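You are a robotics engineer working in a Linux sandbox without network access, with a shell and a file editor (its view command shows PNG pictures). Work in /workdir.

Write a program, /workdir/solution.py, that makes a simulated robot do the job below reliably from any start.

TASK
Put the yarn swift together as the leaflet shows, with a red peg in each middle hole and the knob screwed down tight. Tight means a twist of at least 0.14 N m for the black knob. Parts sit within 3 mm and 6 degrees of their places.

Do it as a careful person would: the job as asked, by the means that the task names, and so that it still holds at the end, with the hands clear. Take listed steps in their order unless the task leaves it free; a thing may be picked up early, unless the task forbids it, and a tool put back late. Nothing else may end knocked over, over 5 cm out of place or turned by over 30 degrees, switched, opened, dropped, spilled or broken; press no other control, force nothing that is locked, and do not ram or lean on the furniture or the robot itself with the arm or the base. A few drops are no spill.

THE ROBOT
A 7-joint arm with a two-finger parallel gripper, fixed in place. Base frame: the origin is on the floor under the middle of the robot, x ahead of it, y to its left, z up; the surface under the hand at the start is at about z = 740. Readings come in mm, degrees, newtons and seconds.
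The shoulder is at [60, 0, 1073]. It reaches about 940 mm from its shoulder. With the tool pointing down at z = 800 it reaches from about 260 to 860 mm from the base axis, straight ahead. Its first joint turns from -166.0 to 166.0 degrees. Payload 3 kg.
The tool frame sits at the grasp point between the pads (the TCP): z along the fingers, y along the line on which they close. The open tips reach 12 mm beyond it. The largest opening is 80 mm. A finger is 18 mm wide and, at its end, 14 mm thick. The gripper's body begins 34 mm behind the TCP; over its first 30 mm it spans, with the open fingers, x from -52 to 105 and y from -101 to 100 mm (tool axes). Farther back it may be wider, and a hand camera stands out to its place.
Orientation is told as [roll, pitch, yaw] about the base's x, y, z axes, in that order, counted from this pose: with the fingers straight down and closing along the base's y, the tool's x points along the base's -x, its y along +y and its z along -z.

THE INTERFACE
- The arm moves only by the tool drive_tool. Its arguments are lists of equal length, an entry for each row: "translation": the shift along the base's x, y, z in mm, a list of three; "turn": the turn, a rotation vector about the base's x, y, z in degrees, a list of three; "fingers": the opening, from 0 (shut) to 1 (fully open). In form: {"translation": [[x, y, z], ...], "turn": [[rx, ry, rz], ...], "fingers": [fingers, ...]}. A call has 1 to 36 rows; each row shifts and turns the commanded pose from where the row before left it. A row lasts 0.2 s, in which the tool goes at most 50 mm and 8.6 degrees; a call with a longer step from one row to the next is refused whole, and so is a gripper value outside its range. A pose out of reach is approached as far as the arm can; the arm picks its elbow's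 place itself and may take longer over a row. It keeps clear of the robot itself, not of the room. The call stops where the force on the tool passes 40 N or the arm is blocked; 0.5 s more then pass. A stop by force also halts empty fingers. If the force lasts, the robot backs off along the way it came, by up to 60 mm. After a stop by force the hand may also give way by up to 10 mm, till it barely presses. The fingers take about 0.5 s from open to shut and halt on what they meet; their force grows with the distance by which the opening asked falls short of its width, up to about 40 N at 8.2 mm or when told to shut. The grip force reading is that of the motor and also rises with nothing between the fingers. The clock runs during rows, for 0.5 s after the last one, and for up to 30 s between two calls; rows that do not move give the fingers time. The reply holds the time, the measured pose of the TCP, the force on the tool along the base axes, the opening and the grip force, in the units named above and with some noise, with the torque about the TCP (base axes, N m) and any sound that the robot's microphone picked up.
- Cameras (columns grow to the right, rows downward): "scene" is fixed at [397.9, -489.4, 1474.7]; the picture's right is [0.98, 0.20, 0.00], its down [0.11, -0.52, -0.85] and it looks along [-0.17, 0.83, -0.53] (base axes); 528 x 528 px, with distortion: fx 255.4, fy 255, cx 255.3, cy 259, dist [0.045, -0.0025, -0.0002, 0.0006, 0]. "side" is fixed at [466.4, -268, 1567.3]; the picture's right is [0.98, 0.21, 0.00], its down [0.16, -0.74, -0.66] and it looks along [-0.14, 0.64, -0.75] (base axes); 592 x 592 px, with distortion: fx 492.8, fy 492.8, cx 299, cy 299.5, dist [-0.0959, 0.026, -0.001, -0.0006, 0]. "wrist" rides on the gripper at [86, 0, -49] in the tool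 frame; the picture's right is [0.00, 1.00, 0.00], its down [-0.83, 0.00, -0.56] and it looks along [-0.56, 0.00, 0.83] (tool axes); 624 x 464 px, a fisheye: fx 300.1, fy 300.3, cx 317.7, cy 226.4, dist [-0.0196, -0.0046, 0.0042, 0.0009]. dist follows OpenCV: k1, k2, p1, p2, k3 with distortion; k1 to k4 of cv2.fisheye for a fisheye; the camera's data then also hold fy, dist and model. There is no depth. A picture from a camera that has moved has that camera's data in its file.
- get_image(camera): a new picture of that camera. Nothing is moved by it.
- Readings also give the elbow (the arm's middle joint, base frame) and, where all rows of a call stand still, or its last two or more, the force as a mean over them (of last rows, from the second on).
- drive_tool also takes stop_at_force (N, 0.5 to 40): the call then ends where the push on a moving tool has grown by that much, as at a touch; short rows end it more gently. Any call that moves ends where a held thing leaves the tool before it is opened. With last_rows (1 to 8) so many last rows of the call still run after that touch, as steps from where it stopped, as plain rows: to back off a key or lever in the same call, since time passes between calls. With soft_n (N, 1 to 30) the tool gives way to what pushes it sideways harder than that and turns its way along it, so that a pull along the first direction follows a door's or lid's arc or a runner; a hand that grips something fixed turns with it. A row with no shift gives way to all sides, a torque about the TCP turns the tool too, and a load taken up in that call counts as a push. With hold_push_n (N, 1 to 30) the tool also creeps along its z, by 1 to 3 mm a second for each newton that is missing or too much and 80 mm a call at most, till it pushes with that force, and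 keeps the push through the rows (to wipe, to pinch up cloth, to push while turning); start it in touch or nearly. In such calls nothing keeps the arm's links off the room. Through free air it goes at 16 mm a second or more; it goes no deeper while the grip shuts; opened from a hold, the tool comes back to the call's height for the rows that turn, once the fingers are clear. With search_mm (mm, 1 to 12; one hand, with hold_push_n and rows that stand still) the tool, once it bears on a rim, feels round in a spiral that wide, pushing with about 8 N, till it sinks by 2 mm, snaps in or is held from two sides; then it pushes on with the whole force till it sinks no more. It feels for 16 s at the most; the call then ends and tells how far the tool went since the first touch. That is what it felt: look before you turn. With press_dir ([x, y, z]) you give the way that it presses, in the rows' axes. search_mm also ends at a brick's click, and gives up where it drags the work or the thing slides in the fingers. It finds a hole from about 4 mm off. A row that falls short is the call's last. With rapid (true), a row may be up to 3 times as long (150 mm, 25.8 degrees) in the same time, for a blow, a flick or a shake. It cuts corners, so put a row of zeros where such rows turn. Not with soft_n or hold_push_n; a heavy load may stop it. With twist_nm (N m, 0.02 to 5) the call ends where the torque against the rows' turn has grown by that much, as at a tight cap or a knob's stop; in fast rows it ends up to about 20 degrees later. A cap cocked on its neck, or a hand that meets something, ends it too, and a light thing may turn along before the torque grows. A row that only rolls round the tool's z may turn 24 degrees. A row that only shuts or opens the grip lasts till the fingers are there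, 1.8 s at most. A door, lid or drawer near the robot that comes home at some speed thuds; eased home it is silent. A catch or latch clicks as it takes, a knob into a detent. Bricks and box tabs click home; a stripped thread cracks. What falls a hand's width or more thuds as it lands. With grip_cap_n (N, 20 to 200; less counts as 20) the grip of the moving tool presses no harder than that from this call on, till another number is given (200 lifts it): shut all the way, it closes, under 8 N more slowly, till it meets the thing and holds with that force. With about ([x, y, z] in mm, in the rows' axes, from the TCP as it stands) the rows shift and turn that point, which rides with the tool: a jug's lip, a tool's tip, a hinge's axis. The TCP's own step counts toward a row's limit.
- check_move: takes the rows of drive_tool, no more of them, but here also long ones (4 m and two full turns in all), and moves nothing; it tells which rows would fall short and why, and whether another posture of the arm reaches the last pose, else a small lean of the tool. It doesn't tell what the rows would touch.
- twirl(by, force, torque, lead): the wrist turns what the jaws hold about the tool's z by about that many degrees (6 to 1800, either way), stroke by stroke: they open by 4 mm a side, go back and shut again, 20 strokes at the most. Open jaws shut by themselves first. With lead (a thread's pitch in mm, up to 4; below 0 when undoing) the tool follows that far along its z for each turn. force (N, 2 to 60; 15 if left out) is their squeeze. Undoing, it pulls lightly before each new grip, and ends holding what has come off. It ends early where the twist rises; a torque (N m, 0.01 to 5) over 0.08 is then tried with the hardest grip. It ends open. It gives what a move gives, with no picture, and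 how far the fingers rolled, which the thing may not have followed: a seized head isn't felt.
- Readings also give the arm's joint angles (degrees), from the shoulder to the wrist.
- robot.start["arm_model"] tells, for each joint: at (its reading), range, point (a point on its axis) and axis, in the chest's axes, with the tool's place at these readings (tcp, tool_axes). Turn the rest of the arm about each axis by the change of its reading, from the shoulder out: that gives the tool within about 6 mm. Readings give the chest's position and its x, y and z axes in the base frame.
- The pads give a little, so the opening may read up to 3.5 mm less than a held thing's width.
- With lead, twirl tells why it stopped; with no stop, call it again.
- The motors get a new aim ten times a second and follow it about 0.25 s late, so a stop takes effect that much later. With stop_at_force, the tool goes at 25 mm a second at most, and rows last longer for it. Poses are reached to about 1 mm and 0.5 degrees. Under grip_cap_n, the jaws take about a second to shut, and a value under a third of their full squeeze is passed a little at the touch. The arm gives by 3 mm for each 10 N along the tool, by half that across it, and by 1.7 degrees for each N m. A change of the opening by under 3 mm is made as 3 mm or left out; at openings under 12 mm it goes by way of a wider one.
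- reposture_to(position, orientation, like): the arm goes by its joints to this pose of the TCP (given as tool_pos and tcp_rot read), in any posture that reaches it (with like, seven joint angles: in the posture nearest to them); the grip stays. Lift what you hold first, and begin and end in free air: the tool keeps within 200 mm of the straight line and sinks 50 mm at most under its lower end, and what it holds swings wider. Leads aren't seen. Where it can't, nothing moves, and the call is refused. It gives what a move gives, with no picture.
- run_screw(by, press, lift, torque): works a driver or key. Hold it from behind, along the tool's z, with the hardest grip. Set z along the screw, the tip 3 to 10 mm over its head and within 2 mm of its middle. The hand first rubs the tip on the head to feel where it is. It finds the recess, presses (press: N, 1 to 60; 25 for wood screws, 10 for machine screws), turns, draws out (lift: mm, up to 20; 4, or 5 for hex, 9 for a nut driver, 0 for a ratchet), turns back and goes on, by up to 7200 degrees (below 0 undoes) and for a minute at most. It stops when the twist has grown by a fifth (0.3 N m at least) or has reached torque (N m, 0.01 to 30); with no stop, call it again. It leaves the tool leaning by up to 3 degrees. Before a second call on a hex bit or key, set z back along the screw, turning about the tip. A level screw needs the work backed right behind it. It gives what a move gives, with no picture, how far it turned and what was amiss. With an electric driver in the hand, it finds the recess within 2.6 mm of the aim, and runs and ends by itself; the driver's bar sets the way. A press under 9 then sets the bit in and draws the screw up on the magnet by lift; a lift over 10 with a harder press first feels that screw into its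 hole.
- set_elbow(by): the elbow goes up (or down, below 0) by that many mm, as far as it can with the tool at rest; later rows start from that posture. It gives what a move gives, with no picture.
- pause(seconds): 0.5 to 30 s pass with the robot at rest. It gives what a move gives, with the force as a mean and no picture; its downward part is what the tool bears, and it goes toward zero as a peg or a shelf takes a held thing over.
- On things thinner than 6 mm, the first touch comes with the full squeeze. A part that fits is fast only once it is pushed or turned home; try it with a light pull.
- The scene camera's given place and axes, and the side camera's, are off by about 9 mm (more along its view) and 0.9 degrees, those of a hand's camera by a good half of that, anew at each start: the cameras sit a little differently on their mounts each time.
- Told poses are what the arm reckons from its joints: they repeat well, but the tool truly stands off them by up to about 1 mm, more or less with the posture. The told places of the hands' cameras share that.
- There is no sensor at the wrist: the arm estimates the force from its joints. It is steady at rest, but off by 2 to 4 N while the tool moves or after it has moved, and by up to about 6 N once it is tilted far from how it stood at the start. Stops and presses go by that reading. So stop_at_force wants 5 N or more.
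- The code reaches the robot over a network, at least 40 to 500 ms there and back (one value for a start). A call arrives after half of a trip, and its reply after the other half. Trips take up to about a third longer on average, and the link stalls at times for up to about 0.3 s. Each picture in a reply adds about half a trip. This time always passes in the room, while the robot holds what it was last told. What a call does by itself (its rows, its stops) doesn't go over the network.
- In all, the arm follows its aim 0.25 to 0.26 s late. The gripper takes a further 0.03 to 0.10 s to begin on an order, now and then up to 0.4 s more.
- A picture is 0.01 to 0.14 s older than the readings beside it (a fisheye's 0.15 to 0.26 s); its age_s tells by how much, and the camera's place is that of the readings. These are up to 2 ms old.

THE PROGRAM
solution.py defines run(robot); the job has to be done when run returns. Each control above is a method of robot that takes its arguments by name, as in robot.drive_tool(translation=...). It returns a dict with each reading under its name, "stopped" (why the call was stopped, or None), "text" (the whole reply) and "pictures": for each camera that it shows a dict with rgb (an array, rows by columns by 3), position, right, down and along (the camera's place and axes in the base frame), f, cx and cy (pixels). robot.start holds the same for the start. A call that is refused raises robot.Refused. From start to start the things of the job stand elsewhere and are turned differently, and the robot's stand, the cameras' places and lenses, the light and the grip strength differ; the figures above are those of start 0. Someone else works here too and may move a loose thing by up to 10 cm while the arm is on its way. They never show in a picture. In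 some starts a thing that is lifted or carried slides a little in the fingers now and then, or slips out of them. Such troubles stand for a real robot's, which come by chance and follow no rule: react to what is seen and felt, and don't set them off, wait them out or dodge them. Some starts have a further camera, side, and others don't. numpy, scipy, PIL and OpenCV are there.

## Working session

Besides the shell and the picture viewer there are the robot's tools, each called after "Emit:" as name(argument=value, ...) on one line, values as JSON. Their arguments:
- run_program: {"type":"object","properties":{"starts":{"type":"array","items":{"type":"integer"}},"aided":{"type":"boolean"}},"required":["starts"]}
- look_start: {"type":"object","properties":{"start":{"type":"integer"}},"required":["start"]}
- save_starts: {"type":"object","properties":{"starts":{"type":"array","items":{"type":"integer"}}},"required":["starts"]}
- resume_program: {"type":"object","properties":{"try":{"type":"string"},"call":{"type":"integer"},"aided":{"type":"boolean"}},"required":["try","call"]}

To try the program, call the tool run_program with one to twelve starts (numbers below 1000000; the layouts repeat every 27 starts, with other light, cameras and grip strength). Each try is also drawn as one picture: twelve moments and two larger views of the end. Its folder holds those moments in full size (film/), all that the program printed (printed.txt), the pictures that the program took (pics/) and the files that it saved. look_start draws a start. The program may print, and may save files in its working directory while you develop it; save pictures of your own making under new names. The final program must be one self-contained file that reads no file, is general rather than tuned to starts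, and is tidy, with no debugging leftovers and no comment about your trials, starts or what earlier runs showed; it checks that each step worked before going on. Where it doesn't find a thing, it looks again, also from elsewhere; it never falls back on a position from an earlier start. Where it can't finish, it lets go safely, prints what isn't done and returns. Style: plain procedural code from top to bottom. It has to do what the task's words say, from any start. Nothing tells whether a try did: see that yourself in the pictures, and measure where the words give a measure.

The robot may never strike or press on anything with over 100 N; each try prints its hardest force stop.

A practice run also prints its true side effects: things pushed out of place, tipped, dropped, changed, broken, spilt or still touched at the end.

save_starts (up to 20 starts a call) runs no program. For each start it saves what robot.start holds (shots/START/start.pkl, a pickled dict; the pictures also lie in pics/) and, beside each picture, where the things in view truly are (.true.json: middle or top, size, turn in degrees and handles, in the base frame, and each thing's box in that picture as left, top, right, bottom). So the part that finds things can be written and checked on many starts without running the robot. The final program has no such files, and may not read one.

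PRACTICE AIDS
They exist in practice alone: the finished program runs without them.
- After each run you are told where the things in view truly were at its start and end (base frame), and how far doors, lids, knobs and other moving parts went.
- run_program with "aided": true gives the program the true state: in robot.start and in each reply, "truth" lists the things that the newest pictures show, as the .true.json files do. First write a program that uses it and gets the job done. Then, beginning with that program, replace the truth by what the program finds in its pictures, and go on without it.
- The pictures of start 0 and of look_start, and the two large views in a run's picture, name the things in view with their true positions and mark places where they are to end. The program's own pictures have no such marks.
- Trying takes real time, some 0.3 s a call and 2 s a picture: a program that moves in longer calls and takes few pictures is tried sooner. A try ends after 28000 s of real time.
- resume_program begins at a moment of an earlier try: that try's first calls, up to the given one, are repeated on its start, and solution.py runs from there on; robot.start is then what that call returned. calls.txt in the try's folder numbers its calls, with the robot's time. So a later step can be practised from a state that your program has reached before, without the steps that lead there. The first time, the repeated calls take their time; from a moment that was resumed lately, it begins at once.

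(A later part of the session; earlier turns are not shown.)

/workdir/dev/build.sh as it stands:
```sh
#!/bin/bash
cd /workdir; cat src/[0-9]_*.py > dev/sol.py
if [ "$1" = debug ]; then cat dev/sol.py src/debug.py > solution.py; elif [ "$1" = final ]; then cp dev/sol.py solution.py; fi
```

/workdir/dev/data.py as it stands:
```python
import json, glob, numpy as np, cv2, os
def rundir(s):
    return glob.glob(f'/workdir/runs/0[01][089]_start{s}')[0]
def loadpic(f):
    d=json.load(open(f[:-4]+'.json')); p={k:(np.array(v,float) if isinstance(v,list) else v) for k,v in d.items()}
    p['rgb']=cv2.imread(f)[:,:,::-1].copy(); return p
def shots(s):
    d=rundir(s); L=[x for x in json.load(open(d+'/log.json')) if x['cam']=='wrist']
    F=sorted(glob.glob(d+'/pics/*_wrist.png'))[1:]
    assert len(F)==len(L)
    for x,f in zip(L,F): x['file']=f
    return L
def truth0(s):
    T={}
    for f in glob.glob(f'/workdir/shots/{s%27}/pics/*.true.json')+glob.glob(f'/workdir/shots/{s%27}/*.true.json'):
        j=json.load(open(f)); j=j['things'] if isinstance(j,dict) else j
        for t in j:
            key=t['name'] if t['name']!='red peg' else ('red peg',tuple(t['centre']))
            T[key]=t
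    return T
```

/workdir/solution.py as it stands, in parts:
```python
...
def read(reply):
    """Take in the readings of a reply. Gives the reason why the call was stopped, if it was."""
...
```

```bash
cd /workdir && cat src/5_handling.py src/6_room.py
```

```text
# ---------------------------------------------------------------- taking and placing

PITCHES = (0, 10, -10, 20, -20, 30, -30, 42)
ROOM = 20


def stance(item, at, grip, around, turns):
    """The best way to hold a thing at a pose with a grip: its cost and the thing's turn.

    turns gives the turns that are allowed, each with a cost of its own.
    """
    best = (np.inf, None)
    for turn, cost in turns.items():
        tool = at @ pose(yaw=turn) @ grip
        spare, yaw = min(spare_reach(tool), spare_reach(raised(tool, HOVER))), polar(tool)[5]
        if spare > 8 and -105 < yaw < 195:
            movers = hand(tool, item.width + ROOM)
            gaps = np.r_[clearances(movers, around), 2 * height_over_table(movers)]
            cost += 80 / spare + abs(yaw - 30) / 150 + np.sum(30 / np.maximum(gaps, 1) - 30 / FAR)
            if gaps.min() > 1.5 and cost < best[0]:
                best = cost, turn
    return best


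def plan_grip(item, goal, turns, pitches=PITCHES):
    """The best grip to take a thing and bring it to a goal: cost, grip (x, z, pitch) and turn."""
    around, best = others(item), (np.inf, None, None)
    for pitch, (rank, (x, z)) in itertools.product(pitches, enumerate(item.grips)):
        cost = 3 * rank + (8 + abs(pitch) / 2 if pitch else 0)
        if cost < best[0]:
            grip = pose(x, 0, z, pitch=pitch) @ DOWN
            taking, turn = stance(item, levelled(item.pose, z), grip, [item, *around],
                                  dict.fromkeys(item.turns, 0))
            if cost + taking < best[0]:
                cost += taking + stance(item, goal, grip, around, turns)[0]
                best = min(best, (cost, (x, z, pitch), turn), key=lambda plan: plan[0])
    return best


def pick(item, goal, turns, pitches=PITCHES):
    """Take a thing up, with a grip that suits its goal."""
    if state.held is item:
        return
    if state.held:
        set_down(state.held.origin)
    _, grip, turn = plan_grip(item, goal, turns, pitches)
    if grip is None:
        raise Setback(f"there is no way to take the {item.name}")
    put(item, item.pose @ pose(yaw=turn))
    x, z, pitch = grip

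    def grasp():
        return levelled(item.pose, z) @ pose(x, 0, z, pitch=pitch) @ DOWN

    state.opening = item.width + ROOM
    travel(raised(grasp(), HOVER))
    sight(item, look())
    move(raised(grasp(), 40))
    if feel(grasp(), 9):
        raise Setback(f"the hand met something over the {item.name}")
    sight(item, look())
    if norm(difference(state.tool, grasp())[0]) > 6:
        raise Setback(f"the {item.name} is not between the fingers")
    move(grasp())
    open_to(0)
    if abs(state.gap - item.width) > 4:
        open_to(item.width + ROOM)
        raise Setback(f"the fingers did not close on the {item.name}")
    state.held, item.origin, item.base, item.known = item, item.pose, None, True
    move(raised(state.tool, 30), 6)
    check_hold(look())


def holding_at(at):
    """The tool pose that brings the held thing to this pose."""
    return at @ inv(state.held.pose) @ state.tool


def best_turn(at, turns):
    """The turn in which the held thing is best put at a pose."""
    turn = stance(state.held, at, inv(state.held.pose) @ state.tool, others(), turns)[1]
    if turn is None:
        raise Setback(f"there is no room to place the {state.held.name}")
    return turn


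def let_go():
    """Open the fingers and lift the hand off."""
    item, state.held = state.held, None
    open_to(item.width + ROOM)
    move(raised(state.tool, HOVER))


def set_down(at):
    """Put the held thing on the table."""
    item = state.held
    at = levelled(at)
    at = at @ pose(yaw=best_turn(at, dict.fromkeys(item.turns, 0)))
    travel(holding_at(raised(at, 25)))
    check_hold(look())
    feel(holding_at(raised(at, -4)), 7)
    let_go()
    put(item, pose(*item.pose[:2, 3], at[2, 3], yaw=angles(item.pose)[2]))
    sight(item, look())


def shift(item, x, y):
    """Move a thing to another place on the table."""
    at = pose(x, y, state.table, yaw=angles(item.pose)[2])
    pick(item, at, dict.fromkeys(item.turns, 0))
    set_down(at)


def insert(item, base, mouth, turns, depth, force, slack, pitches=PITCHES):
    """Take a thing and lower it into its seat, which lies depth under a mouth on the base.

    It goes down until it meets this force, or to slack under its seat. Gives the seat's pose.
    """
    def over_mouth(height, turn=0):
        return pose(*place(base.pose, mouth), yaw=angles(base.pose)[2] + turn) @ pose(z=height)

    pick(item, over_mouth(-depth), turns, pitches)
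    turn, height = best_turn(over_mouth(-depth), turns), 5
    travel(holding_at(over_mouth(25, turn)))
    for _ in range(4):
        for _ in range(6):
            view = look()
            check_hold(view)
            sight(base, view)
            off, askew = difference(item.pose, over_mouth(height, turn))
            if norm(off[:2]) < 0.45 and abs(off[2]) < 2.5 and norm(askew) < 0.8:
                break
            move(holding_at(over_mouth(height, turn)))
        feel(holding_at(over_mouth(-depth - slack, turn)), force)
        reached = item.pose[2, 3] - over_mouth(0)[2, 3]
        if reached < 2.5 - depth:
            return base.pose @ pose(*mouth) @ pose(z=-depth, yaw=turn)
        # The cross tips away under a push, so a peg has to go all the way back.
        height = 5 + (reached if base is state.foot else 0)
        move(holding_at(over_mouth(height, turn)))
    raise Setback(f"the {item.name} does not go into its seat")


def leave_seated(item, base, seat):
    """Let go of a thing and see that it sits in its seat."""
    offset = inv(base.pose) @ seat
    let_go()
    view = look()
    put(item, seat)
    item.base = base
    sight(base, view)
    seat = base.pose @ offset
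    confirmed = fit(item, [view], (0.5, 0.5, 5, 3, 3, 2))
    off, askew = difference(seat, item.pose)
    if confirmed < 0.5 or norm(off) > 2.5 or norm(askew) > 5.5:
        item.base, item.known = None, confirmed >= 0.5
        raise Setback(f"the {item.name} does not sit right")
    put(item, seat @ pose(yaw=askew[2]))


# ---------------------------------------------------------------- making room

CROSS_YAWS = np.arange(0, 180, 5)


def want(gap, ample, scant):
    """A cost that is nothing where a gap is ample, and 10 where it is scant."""
    return 10 * (np.maximum(ample - gap, 0) / (ample - scant)) ** 2


def gaps_to(things, spots, above=-5):
    """How far spots on the table are from the parts of things that stand higher than this."""
    points = np.concatenate([skin(item) for item in things])
    return cKDTree(points[points[:, 2] > state.table + above, :2]).query(spots)[0]


def spots_around(item, margin):
    """Spots near a thing that lie by a margin inside the area known to be table."""
    spots = item.pose[:2, 3] + np.mgrid[-360:361:15, -360:361:15].reshape(2, -1).T
    return spots[(spots @ state.ground.equations[:, :2].T + state.ground.equations[:, 2]).max(1) < -margin]


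def bar_gaps(points, site):
    """For each yaw of an arm on a spindle at this site: how near it comes to these points."""
    x, y = (np.reshape(points, (-1, 3))[:, :2] - site).T
    cos, sin = np.cos(np.radians(CROSS_YAWS))[:, None], np.sin(np.radians(CROSS_YAWS))[:, None]
    return np.maximum(abs(x * cos + y * sin) - 205, abs(y * cos - x * sin) - 15).min(1, initial=500)


def cross_costs(site):
    """For each yaw of the dark arm: how awkward the cross would stand at this site."""
    paper = skin(state.leaflet)
    paper = paper[abs(paper[:, 2] - state.table - 55) < 12]
    pegs = [peg.pose[:3, 3] for peg in state.pegs if peg.base is state.block]
    holes = site - SHOULDER[:2] + np.multiply.outer(MIDDLE_HOLES, np.c_[np.cos(np.radians(CROSS_YAWS)),
                                                                        np.sin(np.radians(CROSS_YAWS))])
    either = (want(bar_gaps(paper, site), 30, 12) + want(bar_gaps(pegs, site), 75, 40)
              + want(807 - norm(holes, axis=2).max(0), 45, 22))
    if not state.knob.base:
        either += np.minimum(want(bar_gaps(state.knob.pose[:3, 3], site), 115, 20), 3)
    costs = either + np.roll(either, len(either) // 2)
    if not state.pale.base:
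        costs += want(bar_gaps(skin(state.pale)[::7], site), 35, 15)
        costs += want(bar_gaps(state.pale.pose[:3, 3], site), 130, 112)
    return costs


def make_room():
    """Choose how the cross is to lie, and move the foot if it has no room where it stands."""
    foot = state.foot
    here = foot.pose[:2, 3]
    best = (cross_costs(here).min(), here)
    spots = spots_around(foot, 45)
    small = [item for item in (state.collar, state.knob) if not item.base and item is not state.held]
    costs = (10 + norm(spots - here, axis=1) / 25 + want(gaps_to(others(foot), spots) - 70, 28, 16)
             + sum(want(gaps_to([item], spots) - 70, 40, 20) for item in small))
    for cost, spot in zip(costs, spots):
        if cost < best[0]:
            best = min(best, (cost + cross_costs(spot).min(), spot), key=lambda site: site[0])
    if best[1] is not here:
        shift(foot, *best[1])
    state.cross_yaw = CROSS_YAWS[cross_costs(foot.pose[:2, 3]).argmin()]


def bring_out_knob(coming):
    """Move the knob if it could not be taken from straight above once these things are in place."""
    knob, around = state.knob, others(state.knob) + coming
    x, z = knob.grips[0]
    turns = dict.fromkeys(knob.turns, 0)
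    if state.held is knob or stance(knob, knob.pose, pose(x, 0, z) @ DOWN, around, turns)[0] < 13:
        return
    spots = spots_around(knob, 5)
    costs = (norm(spots - knob.pose[:2, 3], axis=1) / 60 + want(gaps_to(around, spots), 60, 40)
             + want(gaps_to(around, spots, 40), 135, 80) + want(800 - norm(spots - SHOULDER[:2], axis=1), 90, 30))
    shift(knob, *spots[costs.argmin()])
```

```bash
cd /workdir && cat src/7_job.py src/debug.py; cat dev/lg dev/rp.py dev/sub.py dev/py
```

```text
# ---------------------------------------------------------------- the job

SPINDLE_TIP = (0, 0, 81)
KNOB_SEAT = 70
TIGHT = 0.25


def slide_on(item, base, height, turns):
    """Put a part over the spindle and down to this height on the foot, to ride on a base."""
    seat = insert(item, state.foot, SPINDLE_TIP, dict.fromkeys(turns, 0), SPINDLE_TIP[2] - height, 12, 1.5)
    leave_seated(item, base, seat)


def start_knob():
    """Set the knob on the end of the thread."""
    knob = state.knob
    bring_out_knob([])
    seat = insert(knob, state.foot, SPINDLE_TIP, dict.fromkeys(knob.turns, 0), 3.5, 6, 2, pitches=[0])
    state.held, knob.base = None, state.foot
    put(knob, seat)


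def tighten_knob():
    """Screw the knob down until it takes the twist and stands on the spindle's shoulder."""
    knob, foot = state.knob, state.foot
    for _ in range(7):
        state.opening = knob.width + 10
        stopped = read(state.robot.twirl(by=720, force=20, torque=TIGHT, lead=1.25))
        open_to(knob.width + ROOM)
        put(knob, foot.pose @ pose(z=np.clip(state.tool[2, 3] - foot.pose[2, 3] - knob.grips[0][1], KNOB_SEAT, 78)))
        view = look()
        sight(foot, view)
        confirmed = fit(knob, [view], (0.5, 0.5, 5, 1, 1, 0.01))
        height = knob.pose[2, 3] - foot.pose[2, 3]
        if stopped and "twist" in stopped and confirmed > 0.5 and height < KNOB_SEAT + 1.5:
            state.tight = True
            move(raised(state.tool, HOVER))
            return
        move(pose(*foot.pose[:2, 3], knob.pose[2, 3] + knob.grips[0][1], yaw=angles(state.tool @ DOWN)[2]) @ DOWN)
    raise Setback("the knob does not get tight")


def empty_holes():
    """The middle holes without a peg, as arm and place along it."""
    return [(arm, x) for arm in (state.dark, state.pale) for x in MIDDLE_HOLES
            if not any(peg.base is arm and x * place(inv(arm.pose), peg.pose[:3, 3])[0] > 0 for peg in state.pegs)]


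def set_peg():
    """Bring a peg to a middle hole: near pegs first, to the holes that are far from the block."""
    # With the fingers closing along the arm, the cross turns to take up what error is left.
    turns = {turn: 4 * abs(np.cos(np.radians(turn))) for turn in range(0, 360, 15)}
    holes = sorted(empty_holes(), key=lambda spot: -norm(place(spot[0].pose, (spot[1], 0, 0)) - state.block.pose[:3, 3]))
    pegs = sorted((peg for peg in state.pegs if peg.base not in (state.dark, state.pale)),
                  key=lambda peg: (peg is not state.held, norm(peg.pose[:3, 3] - state.foot.pose[:3, 3])))
    for peg, (arm, x) in itertools.product(pegs, holes):
        if peg is state.held or plan_grip(peg, levelled(arm.pose @ pose(x, 0, 5)), turns)[1]:
            seat = insert(peg, arm, (x, 0, 20), turns, 15, 6, 4)
            move(holding_at(seat))
            leave_seated(peg, arm, seat)
            return
    raise Setback("no peg can be brought to a hole")


def inspect():
    """Look at the finished swift from above."""
    distance, bearing = polar(state.foot.pose)[:2]
    views = [overview(bearing + offset, distance - 120) for offset in (-8, 8)]
    if not confirm(state.foot, views):
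        raise Setback("the swift is not as it was left")
    for peg in state.pegs:
        if fit(peg, views, LEANING) < 0.4:
            peg.base, peg.known = None, False
            raise Setback(f"the {peg.name} has left its hole")


def assemble():
    """Do the steps of the leaflet that are still to be done."""
    foot, dark = state.foot, state.dark
    if not state.collar.base:
        make_room()
        slide_on(state.collar, foot, 34, state.collar.turns)
    if not dark.base:
        make_room()
        bring_out_knob([Thing("arm", PALE_ARM, pose(*foot.pose[:2, 3], state.table + 48, yaw=state.cross_yaw + yaw))
                        for yaw in (0, 90)])
        slide_on(dark, foot, 48, state.cross_yaw - angles(foot.pose)[2] + np.array([0, 180]))
    if not state.pale.base:
        slide_on(state.pale, dark, 48, angles(inv(foot.pose) @ dark.pose)[2] + np.array([90, 270]))
    if not state.knob.base:
        start_knob()
    if not state.tight:
        tighten_knob()
    while empty_holes():
        set_peg()
    inspect()


def regroup():
    """Lift the hand and see how things stand now."""
    if state.ground is None:
        survey()
    else:
        middle = polar(state.foot.pose)[1]
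        take_stock([overview(middle + offset) for offset in (-30, 0, 30)])


def give_up():
    """Put down what the hand holds, lift it clear, and tell what is not done."""
    try:
        if state.held:
            set_down(state.held.origin)
        drive(way(polar(state.tool), polar(raised(state.tool, 80)), 12))
    except (Setback, state.robot.Refused) as trouble:
        print(f"Setback: {trouble}")
    left = [f"the {item.name} is not on" for item in (state.collar, state.dark, state.pale, state.knob)
            if not item.base]
    left += ["the knob is not tight"] * (not state.tight)
    left += [f"{len(empty_holes())} middle holes have no peg"] * bool(empty_holes())
    print("Not done: " + ("; ".join(left) or "the last check failed"))


def run(robot):
    vars(state).update(robot=robot, held=None, opening=80, mount=None, told_mount=None, table=740.0,
                       ground=None, tight=False)
    lay_out_kit()
    read(robot.pause(seconds=0.5))
    for _ in range(12):
        try:
            regroup()
            assemble()
            print("The yarn swift is put together.")
            return
        except (Setback, robot.Refused) as trouble:
            print(f"Setback: {trouble}")
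    give_up()


# ================================================================ DEBUG (not part of the final program)
import time as _time, traceback as _tb, pickle as _pk
np.set_printoptions(precision=2, suppress=True, linewidth=200)
_D = SimpleNamespace(log=None, n=0, pic=0, truth={}, clock=0, depth=0, snaps=[])
_NM = {'foot': 'swift foot', 'dark arm': 'dark lower arm', 'pale arm': 'pale upper arm', 'collar': 'brass collar', 'knob': 'black knob', 'peg block': 'peg block'}
_MID = {'foot': 41, 'dark arm': 10, 'pale arm': 10, 'collar': 7, 'knob': 15, 'peg block': 9}
def _log(*a):
    _D.log.write(f"[{_D.n} p{_D.pic} {_D.clock:.0f}s] " + " ".join(str(x) for x in a) + "\n"); _D.log.flush()
def _six(m): return np.r_[m[:3, 3], angles(m)].round(2)
def _err(item):
    name = 'red peg' if item.name.startswith('peg ') and item.name != 'peg block' else _NM.get(item.name)
    mid = place(item.pose, (0, 0, _MID.get(item.name, 54)))
    ts = [t for t in _D.truth or [] if t['name'] == name]
    if not ts: return ''
    t = min(ts, key=lambda t: norm(mid - t['centre']))
    return f"err {(mid - t['centre']).round(1)} tilt {t['tilt']}"
class _Robot:
    def __init__(s, r): s.r = r; s.Refused = r.Refused; s.start = r.start
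    def __getattr__(s, k):
        def call(**kw):
            rep = getattr(s.r, k)(**kw); _D.n += 1
            if 'clock' in rep: _D.clock = rep['clock']
            if k == 'get_image':
                _D.pic += 1; _D.truth = rep.get('truth')
                _D.snaps.append((_D.n, _D.pic, _snap()))
            elif k != 'pause':
                odd = {a: b for a, b in rep.items() if a not in ('clock', 'tool_pos', 'tcp_rot', 'wrist_force', 'wrist_torque', 'finger_gap', 'finger_force', 'joint angles', 'elbow', "joints allow a turn about the tool's z of", 'mean force', 'text', 'pictures', 'truth', 'chest position', 'chest axes') and b is not None}
                _log('  >', k[:5], len(kw.get('fingers', [])), kw.get('stop_at_force', ''), rep['tool_pos'], rep['tcp_rot'], 'F', rep['wrist_force'], 'gap', rep['finger_gap'], str(odd or '').replace('the force on the tool changed by as much as was asked', 'TOUCH')[:160 if 'asked;' not in str(odd) else 40])
            return rep
        return call
def _snap():
    d = {k: v for k, v in vars(state).items() if k in ('opening', 'mount', 'told_mount', 'table', 'tight', 'tool', 'gap', 'cross_yaw')}
    d['ground'] = None if state.ground is None else state.ground.points[state.ground.vertices]
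    d['held'] = state.held and state.held.name
    d['things'] = [(t.name, t.pose, t.base and t.base.name, t.known, getattr(t, 'origin', None)) for t in state.things]
    return d
def _restore(d):
    by = {t.name: t for t in state.things}
    for name, at, base, known, origin in d['things']:
        vars(by[name]).update(pose=at, base=by.get(base), known=known, origin=origin)
    vars(state).update({k: v for k, v in d.items() if k not in ('things', 'held', 'ground')})
    state.held = by.get(d['held']); state.ground = None if d['ground'] is None else ConvexHull(d['ground'])
def _wrap(name, after=None, before=None):
    f = globals()[name]
    def g(*a, **k):
        if before: before(*a, **k)
        t = _time.process_time(); r = f(*a, **k)
        if after: after(r, _time.process_time() - t, *a, **k)
        return r
    globals()[name] = g
_wrap('fit', lambda r, t, item, views, play, *a, **k: _log('   fit', item.name, len(views), 'held' if item is state.held else '', f"q {r:.2f}", _six(inv(state.tool @ DOWN) @ item.pose) if item is state.held else _six(item.pose), _err(item) if len(views) == 1 else ''))
_wrap('calibrate', lambda r, t, *a: _log('calibrate', f"{r:.2f} table {state.table:.2f}", np.r_[difference(state.told_mount, state.mount)].round(2)))
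_wrap('stencil_matches', lambda r, t, views, stencil, *a: _log('   stencil', stencil[0], [(round(float(s), 2), _six(p)[[0, 1, 5]].tolist()) for s, p in r]))
_wrap('plan_grip', lambda r, t, item, *a, **k: _log('plan_grip', item.name, r, f"{t:.1f}s"))
_wrap('route', lambda r, t, goal: _log('  route', [c[[0, 1, 2, 4, 5]].round().astype(int).tolist() for c in r], f"{t:.1f}s"))
_wrap('best_turn', lambda r, t, *a: _log('best_turn', r))
_wrap('feel', lambda r, t, goal, force: _log('feel', r, difference(state.tool, goal)[0].round(1)))
_wrap('make_room', lambda r, t, *a: _log('cross yaw', state.cross_yaw, cross_costs(state.foot.pose[:2, 3]).min().round(1)))
for _n in ('pick', 'insert', 'leave_seated', 'shift'):
    _wrap(_n, before=lambda item, *a, _n=_n, **k: _log('==', _n, item.name, a if _n == 'shift' else ''))
for _n in ('regroup', 'tighten_knob', 'inspect', 'set_down'):
    _wrap(_n, before=lambda *a, _n=_n, **k: _log('==', _n))
_print = print
def print(*a):
    _log('!!', *a); _print(f"[{_D.n} p{_D.pic}]", *a)
_run = run
def run(robot):
    _D.log = open('log.txt', 'w')
    try:
        _run(_Robot(robot))
    except Exception:
        print(_tb.format_exc()[-1500:])
    finally:
        _pk.dump(_D.snaps, open('snaps.pkl', 'wb'))
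        _print(f"calls {_D.n} pics {_D.pic} clock {_D.clock:.0f} cpu {_time.process_time():.0f}")
#!/bin/bash
# dev/lg run from to : log lines between call numbers
awk -v a=${2:-0} -v b=${3:-99999} '{n=substr($1,2)+0; if(n>=a&&n<=b) print}' /workdir/runs/$1/log.txt | sed 's/stopped in row/row/; s/  */ /g' | cut -c1-${4:-175}
"""replay helpers: restore the program state at picture p of a debug run"""
import sys,glob,pickle,json; sys.path.insert(0,'/workdir/dev')
from data import loadpic
from mont import mont
import sol; from sol import *
np.set_printoptions(precision=2,suppress=True,linewidth=200)
def six(m): return np.r_[m[:3,3],angles(m)].round(2)
def rdir(r): return glob.glob(f'/workdir/runs/{r}')[0] if glob.glob(f'/workdir/runs/{r}') else glob.glob(f'/workdir/runs/{r}*')[0]
def restore(run,p):
    d0=rdir(run); d={q:s for n,q,s in pickle.load(open(d0+'/snaps.pkl','rb'))}[p]
    lay_out_kit(); by={t.name:t for t in state.things}
    for name,at,base,known,origin in d['things']: vars(by[name]).update(pose=at,base=by.get(base),known=known,origin=origin)
    vars(state).update({k:v for k,v in d.items() if k not in('things','held','ground')})
    state.held=by.get(d['held']); state.ground=None if d['ground'] is None else ConvexHull(d['ground'])
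    F=sorted(glob.glob(d0+'/pics/*_wrist.png'))[1:]
    pic=loadpic(F[p-1]); set_tool(camera_pose(pic)@inv(state.told_mount))
    return develop(pic)
def picfile(run,p): return sorted(glob.glob(rdir(run)+'/pics/*_wrist.png'))[p]
def overlay(view,things,k=2,reach=3,crop=None):
    im=(np.clip(view.rgb**(1/2.2)*0.7,0,1)**0.8*255).astype(np.uint8)[:,:,::-1]; im=cv2.resize(im,None,fx=k,fy=k,interpolation=cv2.INTER_CUBIC)
    for it in things:
        E=seen_edges(view,it,others(),reach)
        if not E: continue
        pts,sl,off,found=(np.concatenate(c) for c in zip(*E))
        for p,o,f in zip(project(view,pts),off,found):
            col=(255,0,255) if not f else (0,255,0) if abs(o)<0.5 else (0,255,255) if o>0 else (255,128,0)
            cv2.circle(im,(int(((p[0]+.5)*k-.5)*16),int(((p[1]+.5)*k-.5)*16)),24,col,-1,cv2.LINE_AA,4)
    if crop: im=im[crop[1]*k:crop[3]*k,crop[0]*k:crop[2]*k]
    return im
def sub(p,*pairs):
    s=open('/workdir/src/'+p).read()
    for a,b in pairs:
        assert a in s,(p,a)
        s=s.replace(a,b)
    open('/workdir/src/'+p,'w').write(s)
def between(p,a,b,new):
    s=open('/workdir/src/'+p).read(); i=s.index(a); j=s.index(b,i+1) if b else len(s)
    open('/workdir/src/'+p,'w').write(s[:i]+new+s[j:])
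#!/bin/bash
cd /workdir; dev/build.sh; OMP_NUM_THREADS=1 OPENBLAS_NUM_THREADS=1 PYTHONPATH=/workdir/dev:$PYTHONPATH python3 "$@"
```

```bash
cd /workdir && dev/build.sh debug && python3 -c "import ast;ast.parse(open('solution.py').read())" && ls runs | tail -5
```

```text
013_start0
014_start0
014_start1
014_start2
014_start3
```

Emit:
run_program(starts=[7,9,10,13,15,17,18,20], aided=true)

```text
start 7: the program ran to its end; ended at 422 s after 208 calls; force stops 0; side effects: none; picture: runs/015_start7/film.png
truly, at the start (base frame, mm): swift foot middle [811.0, -19.0, 781.0], turned 108.0 degrees; brass collar middle [651.0, 86.0, 747.0], turned 20.0 degrees; dark lower arm middle [580.0, 151.0, 750.0], turned -92.0 degrees; pale upper arm middle [512.0, -188.0, 750.0], turned -90.0 degrees; red peg middle [581.0, -258.0, 799.0], turned -86.0 degrees; red peg middle [584.0, -308.0, 799.0], turned -86.0 degrees; red peg middle [587.0, -358.0, 799.0], turned -86.0 degrees; red peg middle [591.0, -407.0, 799.0], turned -86.0 degrees; black knob middle [893.0, 263.0, 755.0], turned -30.0 degrees
truly, at the end (base frame, mm): swift foot middle [706.0, -34.0, 781.0], turned 113.0 degrees; brass collar middle [706.0, -33.0, 781.0], turned 69.0 degrees; dark lower arm middle [580.0, 151.0, 750.0], turned -92.0 degrees; pale upper arm middle [512.0, -188.0, 750.0], turned -90.0 degrees; red peg middle [581.0, -258.0, 799.0], turned -86.0 degrees; red peg middle [584.0, -308.0, 799.0], turned -86.0 degrees; red peg middle [587.0, -358.0, 799.0], turned -86.0 degrees; red peg middle [591.0, -407.0, 799.0], turned -86.0 degrees; black knob middle [892.0, 211.0, 757.0], turned 15.0 degrees; leaflet middle [1038.0, -180.0, 873.0], turned -91.0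 degrees
[75 p21] Setback: the knob is no longer where it was
[87 p25] Setback: the knob is no longer where it was
[99 p29] Setback: the knob is no longer where it was
[111 p33] Setback: the knob is no longer where it was
[123 p37] Setback: the knob is no longer where it was
[135 p41] Setback: the knob is no longer where it was
[147 p45] Setback: the knob is no longer where it was
[159 p49] Setback: the knob is no longer where it was
[171 p53] Setback: the knob is no longer where it was
[183 p57] Setback: the knob is no longer where it was
[195 p61] Setback: the knob is no longer where it was
[207 p65] Setback: the knob is no longer where it was
[208 p65] Not done: the dark arm is not on; the pale arm is not on; the knob is not on; the knob is not tight; 4 middle holes have no peg
calls 208 pics 65 clock 422 cpu 25

start 9: the program ran to its end; ended at 597 s after 277 calls; force stops 0; side effects: none; picture: runs/015_start9/film.png
truly, at the start (base frame, mm): swift foot middle [649.0, 348.0, 781.0], turned -165.0 degrees; brass collar middle [342.0, 510.0, 747.0], turned 62.0 degrees; dark lower arm middle [327.0, 407.0, 750.0], turned 131.0 degrees; pale upper arm middle [602.0, 38.0, 750.0], turned -41.0 degrees; red peg middle [775.0, 129.0, 799.0], turned -22.0 degrees; red peg middle [821.0, 110.0, 799.0], turned -22.0 degrees; red peg middle [868.0, 91.0, 799.0], turned -22.0 degrees; red peg middle [914.0, 73.0, 799.0], turned -22.0 degrees; black knob middle [410.0, 538.0, 755.0], turned 139.0 degrees
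truly, at the end (base frame, mm): swift foot middle [618.0, 332.0, 781.0], turned -168.0 degrees; brass collar middle [618.0, 332.0, 781.0], turned 59.0 degrees; dark lower arm middle [618.0, 332.0, 798.0], turned -11.0 degrees; pale upper arm middle [618.0, 332.0, 798.0], turned 80.0 degrees; red peg middle [478.0, 358.0, 847.0], turned -56.0 degrees; red peg middle [643.0, 474.0, 847.0], turned 35.0 degrees; red peg middle [593.0, 189.0, 847.0], turned -23.0 degrees; red peg middle [760.0, 304.0, 847.0], turned 52.0 degrees; black knob middle [618.0, 332.0, 825.0], turned 108.0 degrees
[277 p73] The yarn swift is put together.
calls 277 pics 73 clock 596 cpu 27

start 10: the program ran to its end; ended at 535 s after 260 calls; force stops 0; side effects: none; picture: runs/015_start10/film.png
truly, at the start (base frame, mm): swift foot middle [652.0, 365.0, 781.0], turned -98.0 degrees; brass collar middle [400.0, 488.0, 747.0], turned 90.0 degrees; dark lower arm middle [479.0, 409.0, 750.0], turned -134.0 degrees; pale upper arm middle [708.0, 35.0, 750.0], turned 133.0 degrees; red peg middle [759.0, 239.0, 799.0], turned -38.0 degrees; red peg middle [798.0, 208.0, 799.0], turned -38.0 degrees; red peg middle [838.0, 177.0, 799.0], turned -38.0 degrees; red peg middle [877.0, 146.0, 799.0], turned -38.0 degrees; black knob middle [436.0, 257.0, 755.0], turned -53.0 degrees
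truly, at the end (base frame, mm): swift foot middle [608.0, 350.0, 781.0], turned -98.0 degrees; brass collar middle [608.0, 350.0, 781.0], turned 60.0 degrees; dark lower arm middle [608.0, 350.0, 798.0], turned -11.0 degrees; pale upper arm middle [607.0, 350.0, 798.0], turned 79.0 degrees; red peg middle [465.0, 378.0, 847.0], turned -56.0 degrees; red peg middle [635.0, 492.0, 847.0], turned 34.0 degrees; red peg middle [579.0, 207.0, 847.0], turned -146.0 degrees; red peg middle [750.0, 322.0, 847.0], turned 18.0 degrees; black knob middle [608.0, 350.0, 824.0], turned -68.0 degrees
[260 p68] The yarn swift is put together.
calls 260 pics 68 clock 534 cpu 25

start 13: the program ran to its end; ended at 637 s after 325 calls; force stops 0; side effects: none; picture: runs/015_start13/film.png
truly, at the start (base frame, mm): swift foot middle [622.0, -103.0, 781.0], turned -30.0 degrees; brass collar middle [578.0, 34.0, 747.0], turned 79.0 degrees; dark lower arm middle [446.0, 14.0, 750.0], turned -88.0 degrees; pale upper arm middle [475.0, -546.0, 750.0], turned -113.0 degrees; red peg middle [620.0, -428.0, 799.0], turned -83.0 degrees; red peg middle [626.0, -478.0, 799.0], turned -83.0 degrees; red peg middle [633.0, -527.0, 799.0], turned -83.0 degrees; red peg middle [639.0, -577.0, 799.0], turned -83.0 degrees; black knob middle [381.0, 82.0, 755.0], turned 161.0 degrees
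truly, at the end (base frame, mm): swift foot middle [578.0, -149.0, 781.0], turned -42.0 degrees; brass collar middle [579.0, -150.0, 781.0], turned 53.0 degrees; dark lower arm middle [579.0, -149.0, 798.0], turned 38.0 degrees; pale upper arm middle [579.0, -149.0, 798.0], turned -52.0 degrees; red peg middle [489.0, -36.0, 847.0], turned -97.0 degrees; red peg middle [694.0, -60.0, 847.0], turned -7.0 degrees; red peg middle [464.0, -238.0, 847.0], turned 173.0 degrees; red peg middle [669.0, -263.0, 847.0], turned -7.0 degrees; black knob middle [578.0, -149.0, 825.0], turned 30.0 degrees
[111 p30] Setback: the knob is no longer where it was
[127 p35] Setback: the knob is no longer where it was
[325 p87] The yarn swift is put together.
calls 325 pics 87 clock 636 cpu 32

start 15: the program ran to its end; ended at 821 s after 369 calls; force stops 0; side effects: none; picture: runs/015_start15/film.png
truly, at the start (base frame, mm): swift foot middle [421.0, 412.0, 781.0], turned 134.0 degrees; brass collar middle [198.0, 522.0, 747.0], turned 6.0 degrees; dark lower arm middle [233.0, 721.0, 750.0], turned -151.0 degrees; pale upper arm middle [512.0, 154.0, 750.0], turned 136.0 degrees; red peg middle [692.0, 390.0, 799.0], turned -72.0 degrees; red peg middle [707.0, 342.0, 799.0], turned -72.0 degrees; red peg middle [722.0, 294.0, 799.0], turned -72.0 degrees; red peg middle [737.0, 246.0, 799.0], turned -72.0 degrees; black knob middle [508.0, 630.0, 755.0], turned -50.0 degrees; peg block middle [715.0, 318.0, 749.0], turned -72.0 degrees
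truly, at the end (base frame, mm): swift foot middle [421.0, 412.0, 781.0], turned 133.0 degrees; brass collar middle [421.0, 412.0, 781.0], turned -26.0 degrees; dark lower arm middle [421.0, 412.0, 798.0], turned 15.0 degrees; pale upper arm middle [420.0, 412.0, 798.0], turned 104.0 degrees; red peg middle [280.0, 376.0, 847.0], turned -30.0 degrees; red peg middle [384.0, 553.0, 847.0], turned -121.0 degrees; red peg middle [456.0, 272.0, 847.0], turned -121.0 degrees; red peg middle [561.0, 449.0, 847.0], turned -15.0 degrees; black knob middle [421.0, 412.0, 825.0], turned -18.0 degrees
[96 p26] Setback: the knob is no longer where it was
[112 p31] Setback: the knob is no longer where it was
[128 p36] Setback: the knob is no longer where it was
[144 p41] Setback: the knob is no longer where it was
[160 p46] Setback: the knob is no longer where it was
[176 p51] Setback: the knob is no longer where it was
[192 p56] Setback: the knob is no longer where it was
[208 p61] Setback: the knob is no longer where it was
[224 p66] Setback: the knob is no longer where it was
[369 p103] The yarn swift is put together.
calls 369 pics 103 clock 820 cpu 36

start 17: the program ran to its end; ended at 529 s after 264 calls; force stops 0; side effects: none; picture: runs/015_start17/film.png
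truly, at the start (base frame, mm): swift foot middle [504.0, 328.0, 781.0], turned 149.0 degrees; brass collar middle [355.0, 427.0, 747.0], turned 169.0 degrees; dark lower arm middle [264.0, 325.0, 750.0], turned -48.0 degrees; pale upper arm middle [639.0, 190.0, 750.0], turned -136.0 degrees; red peg middle [648.0, 69.0, 799.0], turned -26.0 degrees; red peg middle [693.0, 47.0, 799.0], turned -26.0 degrees; red peg middle [738.0, 25.0, 799.0], turned -26.0 degrees; red peg middle [783.0, 3.0, 799.0], turned -26.0 degrees; black knob middle [464.0, 580.0, 755.0], turned 82.0 degrees
truly, at the end (base frame, mm): swift foot middle [504.0, 328.0, 781.0], turned 149.0 degrees; brass collar middle [504.0, 328.0, 781.0], turned 135.0 degrees; dark lower arm middle [504.0, 328.0, 798.0], turned -135.0 degrees; pale upper arm middle [504.0, 328.0, 798.0], turned -45.0 degrees; red peg middle [401.0, 430.0, 847.0], turned -90.0 degrees; red peg middle [607.0, 430.0, 847.0], turned 0.0 degrees; red peg middle [402.0, 225.0, 847.0], turned 0.0 degrees; red peg middle [608.0, 226.0, 847.0], turned -15.0 degrees; black knob middle [504.0, 328.0, 825.0], turned 144.0 degrees
[264 p70] The yarn swift is put together.
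calls 264 pics 70 clock 529 cpu 23

start 18: the program ran to its end; ended at 1069 s after 464 calls; force stops 0; side effects: swift peg on the floor; picture: runs/015_start18/film.png
truly, at the start (base frame, mm): swift foot middle [629.0, 570.0, 781.0], turned 4.0 degrees; brass collar middle [307.0, 770.0, 747.0], turned -29.0 degrees; dark lower arm middle [260.0, 584.0, 750.0], turned -39.0 degrees; pale upper arm middle [580.0, 251.0, 750.0], turned -50.0 degrees; red peg middle [640.0, 323.0, 799.0], turned -35.0 degrees; red peg middle [681.0, 294.0, 799.0], turned -35.0 degrees; red peg middle [722.0, 266.0, 799.0], turned -35.0 degrees; red peg middle [763.0, 237.0, 799.0], turned -35.0 degrees; black knob middle [372.0, 722.0, 755.0], turned 82.0 degrees
truly, at the end (base frame, mm): swift foot middle [543.0, 462.0, 781.0], turned 13.0 degrees; brass collar middle [543.0, 462.0, 781.0], turned -44.0 degrees; dark lower arm middle [543.0, 462.0, 798.0], turned 0.0 degrees; pale upper arm middle [543.0, 462.0, 798.0], turned -90.0 degrees; red peg middle [542.0, 607.0, 847.0], turned 45.0 degrees; red peg middle [56.0, 322.0, 9.0], turned -79.0 degrees; red peg middle [722.0, 266.0, 799.0], turned -35.0 degrees; red peg middle [763.0, 237.0, 799.0], turned -35.0 degrees; black knob middle [543.0, 462.0, 824.0], turned 69.0 degrees
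[199 p52] Setback: the peg 3 does not sit right
[223 p60] Setback: not in sight: peg 3
[247 p68] Setback: not in sight: peg 3
[271 p76] Setback: not in sight: peg 3
[295 p84] Setback: not in sight: peg 3
[319 p92] Setback: not in sight: peg 3
[343 p100] Setback: not in sight: peg 3
[367 p108] Setback: not in sight: peg 3
[391 p116] Setback: not in sight: peg 3
[415 p124] Setback: not in sight: peg 3
[439 p132] Setback: not in sight: peg 3
[463 p140] Setback: not in sight: peg 3
[464 p140] Not done: 3 middle holes have no peg
calls 464 pics 140 clock 1069 cpu 69

start 20: the program ran to its end; ended at 605 s after 306 calls; force stops 1, the hardest at 40 N; side effects: none; picture: runs/015_start20/film.png
truly, at the start (base frame, mm): swift foot middle [537.0, 513.0, 781.0], turned -8.0 degrees; brass collar middle [359.0, 578.0, 747.0], turned -109.0 degrees; dark lower arm middle [384.0, 822.0, 750.0], turned 42.0 degrees; pale upper arm middle [736.0, 340.0, 750.0], turned -125.0 degrees; red peg middle [758.0, 210.0, 799.0], turned -39.0 degrees; red peg middle [797.0, 178.0, 799.0], turned -39.0 degrees; red peg middle [835.0, 146.0, 799.0], turned -39.0 degrees; red peg middle [874.0, 114.0, 799.0], turned -39.0 degrees; black knob middle [257.0, 559.0, 755.0], turned 106.0 degrees
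truly, at the end (base frame, mm): swift foot middle [511.0, 469.0, 781.0], turned -8.0 degrees; brass collar middle [511.0, 468.0, 781.0], turned -123.0 degrees; dark lower arm middle [511.0, 469.0, 798.0], turned 5.0 degrees; pale upper arm middle [511.0, 469.0, 798.0], turned -85.0 degrees; red peg middle [497.0, 613.0, 847.0], turned -130.0 degrees; red peg middle [367.0, 455.0, 847.0], turned -40.0 degrees; red peg middle [655.0, 482.0, 847.0], turned -40.0 degrees; red peg middle [524.0, 324.0, 847.0], turned -40.0 degrees; black knob middle [511.0, 469.0, 825.0], turned 94.0 degrees
[32 p9] Setback: the arm was stopped on its way: stopped in row 4: the force on the tool passed its limit at 40 N (the readings are from after the stop); the commanded pose is now the measured one
[33 p9] Setback: the foot is not in the fingers
[306 p83] The yarn swift is put together.
calls 306 pics 83 clock 605 cpu 28
```

```bash
cd /workdir && dev/lg 015_start18 160 202 230
```

```text
[160 p42 436s] fit peg 4 1 held q 0.89 [ 0.82 -0.03 -78.87 0.05 -0.69 -0.04] err [ 0.2 0.2 -0.3] tilt 0
[160 p42 436s] best_turn 90
[160 p42 436s] route [[663, 29, 854, 0, 71], [663, 29, 904, 0, 71], [774, 52, 912, 1, 128], [774, 52, 912, 1, 128]] 0.1s
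[161 p42 442s] > drive 21 [540.4, 606.6, 911.4] [0.1, 0.7, 179.4] F [-0.3, 1.1, -1.3] gap 15.9 
[163 p43 444s] fit peg 4 1 held q 0.89 [ 0.77 -0.38 -78.89 -0.16 -0.85 -0.13] err [ 0.4 -0.7 -0.9] tilt 1
[163 p43 444s] fit foot 1 q 0.95 [540.24 461.43 739.3 -0.01 -0.01 75.23] err [ 0.2 -0.6 -0.7] tilt 0
[163 p43 444s] fit dark arm 1 q 0.96 [540.24 461.42 787.31 0.01 0.07 179.91] err [ 0.2 -0.6 -0.7] tilt 0
[163 p43 444s] fit pale arm 1 q 0.93 [540.28 461.37 787.33 -0.04 0.02 89.89] err [ 0.3 0.4 -0.7] tilt 0
[164 p43 446s] > drive 2 [539.8, 606.5, 891.9] [0.1, 0.7, -179.6] F [1.6, 1.1, -0.1] gap 15.9 
[166 p44 448s] fit peg 4 1 held q 0.89 [ 0.88 -0.37 -78.88 -0.15 -0.92 -0.12] err [ 0.7 -0.7 -0. ] tilt 1
[166 p44 448s] fit foot 1 q 0.93 [540.45 461.37 739.54 -0. -0.01 75.24] err [ 0.4 -0.6 -0.5] tilt 0
[166 p44 448s] fit dark arm 1 q 0.95 [540.46 461.36 787.58 0.01 0.08 179.92] err [ 0.4 -0.6 -0.4] tilt 0
[166 p44 448s] fit pale arm 1 q 0.93 [540.51 461.26 787.61 -0.02 0.03 89.91] err [ 0.5 0.3 -0.4] tilt 0
[167 p44 452s] > drive 10 6 [540.2, 606.6, 868.1] [0.0, 0.7, 179.9] F [-0.5, 1.7, 1.4] gap 15.9 
[167 p44 452s] feel False [ 0.1 -0.5 -0.7]
[168 p44 453s] > drive 1 [539.9, 606.5, 871.7] [0.5, 1.2, 179.9] F [0.1, 1.7, -0.3] gap 15.9 
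[168 p44 453s] == leave_seated peg 4 
[169 p44 454s] > drive 1 [539.8, 606.5, 871.4] [0.5, 1.2, 179.9] F [0.1, 1.7, -0.5] gap 35.9 
[170 p44 456s] > drive 6 [540.3, 605.9, 931.0] [0.5, 1.2, 179.9] F [-0.9, 0.9, -1.1] gap 35.9 
[172 p45 458s] fit foot 1 q 0.95 [540.42 461.6 739.21 0.02 -0. 74.86] err [ 0.4 -0.4 -0.8] tilt 0
[172 p45 458s] fit dark arm 1 q 0.95 [540.44 461.58 787.23 -0.01 -0.1 179.53] err [ 0.5 -0.4 -0.8] tilt 0
[172 p45 458s] fit pale arm 1 q 0.94 [540.49 461.47 787.43 -0.12 0. 89.4 ] err [ 0.5 0.5 -0.6] tilt 0
[172 p45 458s] fit peg 4 1 q 0.84 [542.15 606.29 792.57 0.12 0.15 179.2 ] err [ 1. 0.4 -0.4] tilt 0
[172 p45 458s] plan_grip peg 3 (np.float64(9.81331768772136), (0, 79, 0), 315) 0.1s
[172 p45 458s] == insert peg 3 
[172 p45 458s] == pick peg 3 
[172 p45 458s] plan_grip peg 3 (np.float64(9.81335353074859), (0, 79, 0), 315) 0.1s
[172 p45 458s] route [[774, 52, 931, 1, 128], [774, 52, 934, 1, 128], [687, 25, 934, 0, 75], [687, 25, 884, 0, 75]] 0.1s
[173 p45 464s] > drive 18 [679.4, 294.4, 884.5] [-0.3, 0.0, 100.7] F [0.0, 0.6, -1.9] gap 35.9 
[175 p46 465s] fit peg block 1 q 0.94 [701.5 280.13 739.27 -0.01 0.01 145.3 ] err [ 0.5 0.1 -0.7] tilt 0
[175 p46 465s] fit peg 3 1 q 0.85 [681.26 294.32 744.25 -0.24 0.08 100.3 ] err [ 0. 0.4 -0.7] tilt 0
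[176 p46 467s] > drive 2 [681.0, 294.1, 863.1] [0.1, -0.1, 100.2] F [-0.3, 1.8, 0.3] gap 35.9 
[177 p46 471s] > drive 13 9 [681.1, 294.4, 823.5] [0.1, -0.1, 100.2] F [0.5, 0.7, 1.1] gap 35.9 
[177 p46 471s] feel False [-0.2 -0. -0.3]
[179 p47 472s] fit peg block 1 q 0.94 [701.09 280.01 739.7 0. 0.01 145.3 ] err [ 0.1 0. -0.3] tilt 0
[179 p47 472s] fit peg 3 1 q 0.83 [680.61 294.31 744.73 -0.03 -0.19 100.3 ] err [-0.4 0.1 -0.3] tilt 0
[180 p47 474s] > drive 1 [681.2, 293.2, 823.4] [0.1, -0.1, 100.2] F [-0.3, 1.2, 0.1] gap 35.9 
[181 p47 476s] > drive 1 [681.1, 293.3, 823.4] [-0.3, 0.0, 100.2] F [-0.1, 1.3, -0.3] gap 15.9 
[182 p47 478s] > drive 6 [680.4, 294.3, 853.4] [-0.3, 0.0, 100.2] F [-0.5, 1.1, -1.7] gap 15.9 
[184 p48 479s] fit peg 3 1 held q 0.84 [ 1.8 -0.15 -81.95 -0.04 -0.86 -0.03] err [-0.5 0.1 -0. ] tilt 0
[184 p48 479s] best_turn 270
[184 p48 479s] route [[687, 25, 853, 0, 75], [687, 25, 943, 0, 75], [571, 54, 943, 1, 36], [571, 54, 914, 1, 36]] 0.1s
[185 p48 486s] > drive 24 [395.5, 462.2, 914.9] [0.2, 0.6, 89.6] F [0.3, 1.2, 0.8] gap 15.5 
[187 p49 487s] fit peg 3 1 held q 0.89 [ 1.68 -0.23 -81.78 -0.04 -1.03 -0.12] err [ 0.8 -0.3 0.3] tilt 1
[187 p49 487s] fit foot 1 q 0.96 [540.48 461.5 739.49 -0. -0.03 75. ] err [ 0.5 -0.5 -0.5] tilt 0
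[187 p49 487s] fit dark arm 1 q 0.97 [540.48 461.46 787.54 -0.17 0.04 179.67] err [ 0.5 -0.6 -0.5] tilt 0
[188 p49 490s] > drive 2 [394.9, 461.5, 894.9] [0.1, 1.0, 89.6] F [0.5, 0.8, -0.4] gap 15.5 
[190 p50 491s] fit peg 3 1 held q 0.83 [ 1.58 -0.2 -81.65 -0.02 -0.96 -0.12] err [-0.2 -0.3 -0.2] tilt 1
[190 p50 491s] fit foot 1 q 0.96 [540.42 461.55 739.33 -0. -0. 75.02] err [ 0.4 -0.5 -0.7] tilt 0
[190 p50 491s] fit dark arm 1 q 0.96 [540.45 461.53 787.35 -0.18 0.02 179.69] err [ 0.4 -0.5 -0.6] tilt 0
[191 p50 493s] > drive 1 [395.6, 462.7, 893.7] [0.1, 1.0, 90.1] F [0.8, -0.1, -0.6] gap 15.5 
[193 p51 495s] fit peg 3 1 held q 0.84 [ 1.57 -0.18 -81.62 -0.02 -0.95 -0.11] err [-0.3 -0.3 -0. ] tilt 1
[193 p51 495s] fit foot 1 q 0.96 [540.37 461.59 739.54 -0. -0. 75. ] err [ 0.4 -0.4 -0.5] tilt 0
[193 p51 495s] fit dark arm 1 q 0.95 [540.4 461.56 787.54 -0.16 0.04 179.66] err [ 0.4 -0.5 -0.5] tilt 0
[194 p51 498s] > drive 10 6 [395.1, 462.0, 870.6] [0.0, 1.1, 89.6] F [-3.2, 1.3, 1.4] gap 15.5 
[194 p51 498s] feel False [ 0.1 0.2 -0.5]
[195 p51 500s] > drive 1 [395.3, 462.0, 874.0] [-0.4, 0.5, 89.6] F [-1.5, 1.7, -0.3] gap 15.5 
[195 p51 500s] == leave_seated peg 3 
[196 p51 501s] > drive 1 [393.3, 462.6, 874.9] [-0.6, 0.5, 89.7] F [-4.3, 0.7, 2.6] gap 35.1 
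[197 p51 503s] > drive 6 [395.6, 461.5, 934.0] [-0.5, 0.5, 89.6] F [-0.7, 1.2, -2.5] gap 35.5 
[199 p52 505s] fit foot 1 q 0.82 [543.21 462.09 739.62 0. 0.04 75.62] err [ 0.2 0.1 -0.4] tilt 0
[199 p52 505s] fit dark arm 1 q 0.79 [ 543.25 462.09 787.58 0.19 0.05 -179.81] err [ 0.2 0.1 -0.4] tilt 0
[199 p52 505s] fit peg 3 1 q 0.00 [398.25 461.62 792.46 -0.05 0.19 90.19] err [-143.8 -145.2 -0.5] tilt 0
[199 p52 505s] !! Setback: the peg 3 does not sit right
[199 p52 505s] == regroup
[199 p52 505s] route [[571, 54, 934, 1, 36], [571, 54, 934, 1, 36], [470, 14, 1150, 0, 0], [470, 14, 1150, 0, 0]] 0.0s
[200 p52 509s] > drive 13 [516.1, 111.5, 1150.0] [0.4, -0.1, 13.7] F [0.0, 2.1, 0.7] gap 35.5 
[202 p53 511s] route [[470, 14, 1150, 0, 0], [470, 14, 1150, 0, 0], [470, 44, 1150, 0, 0], [470, 44, 1150, 0, 0]] 0.0s
```

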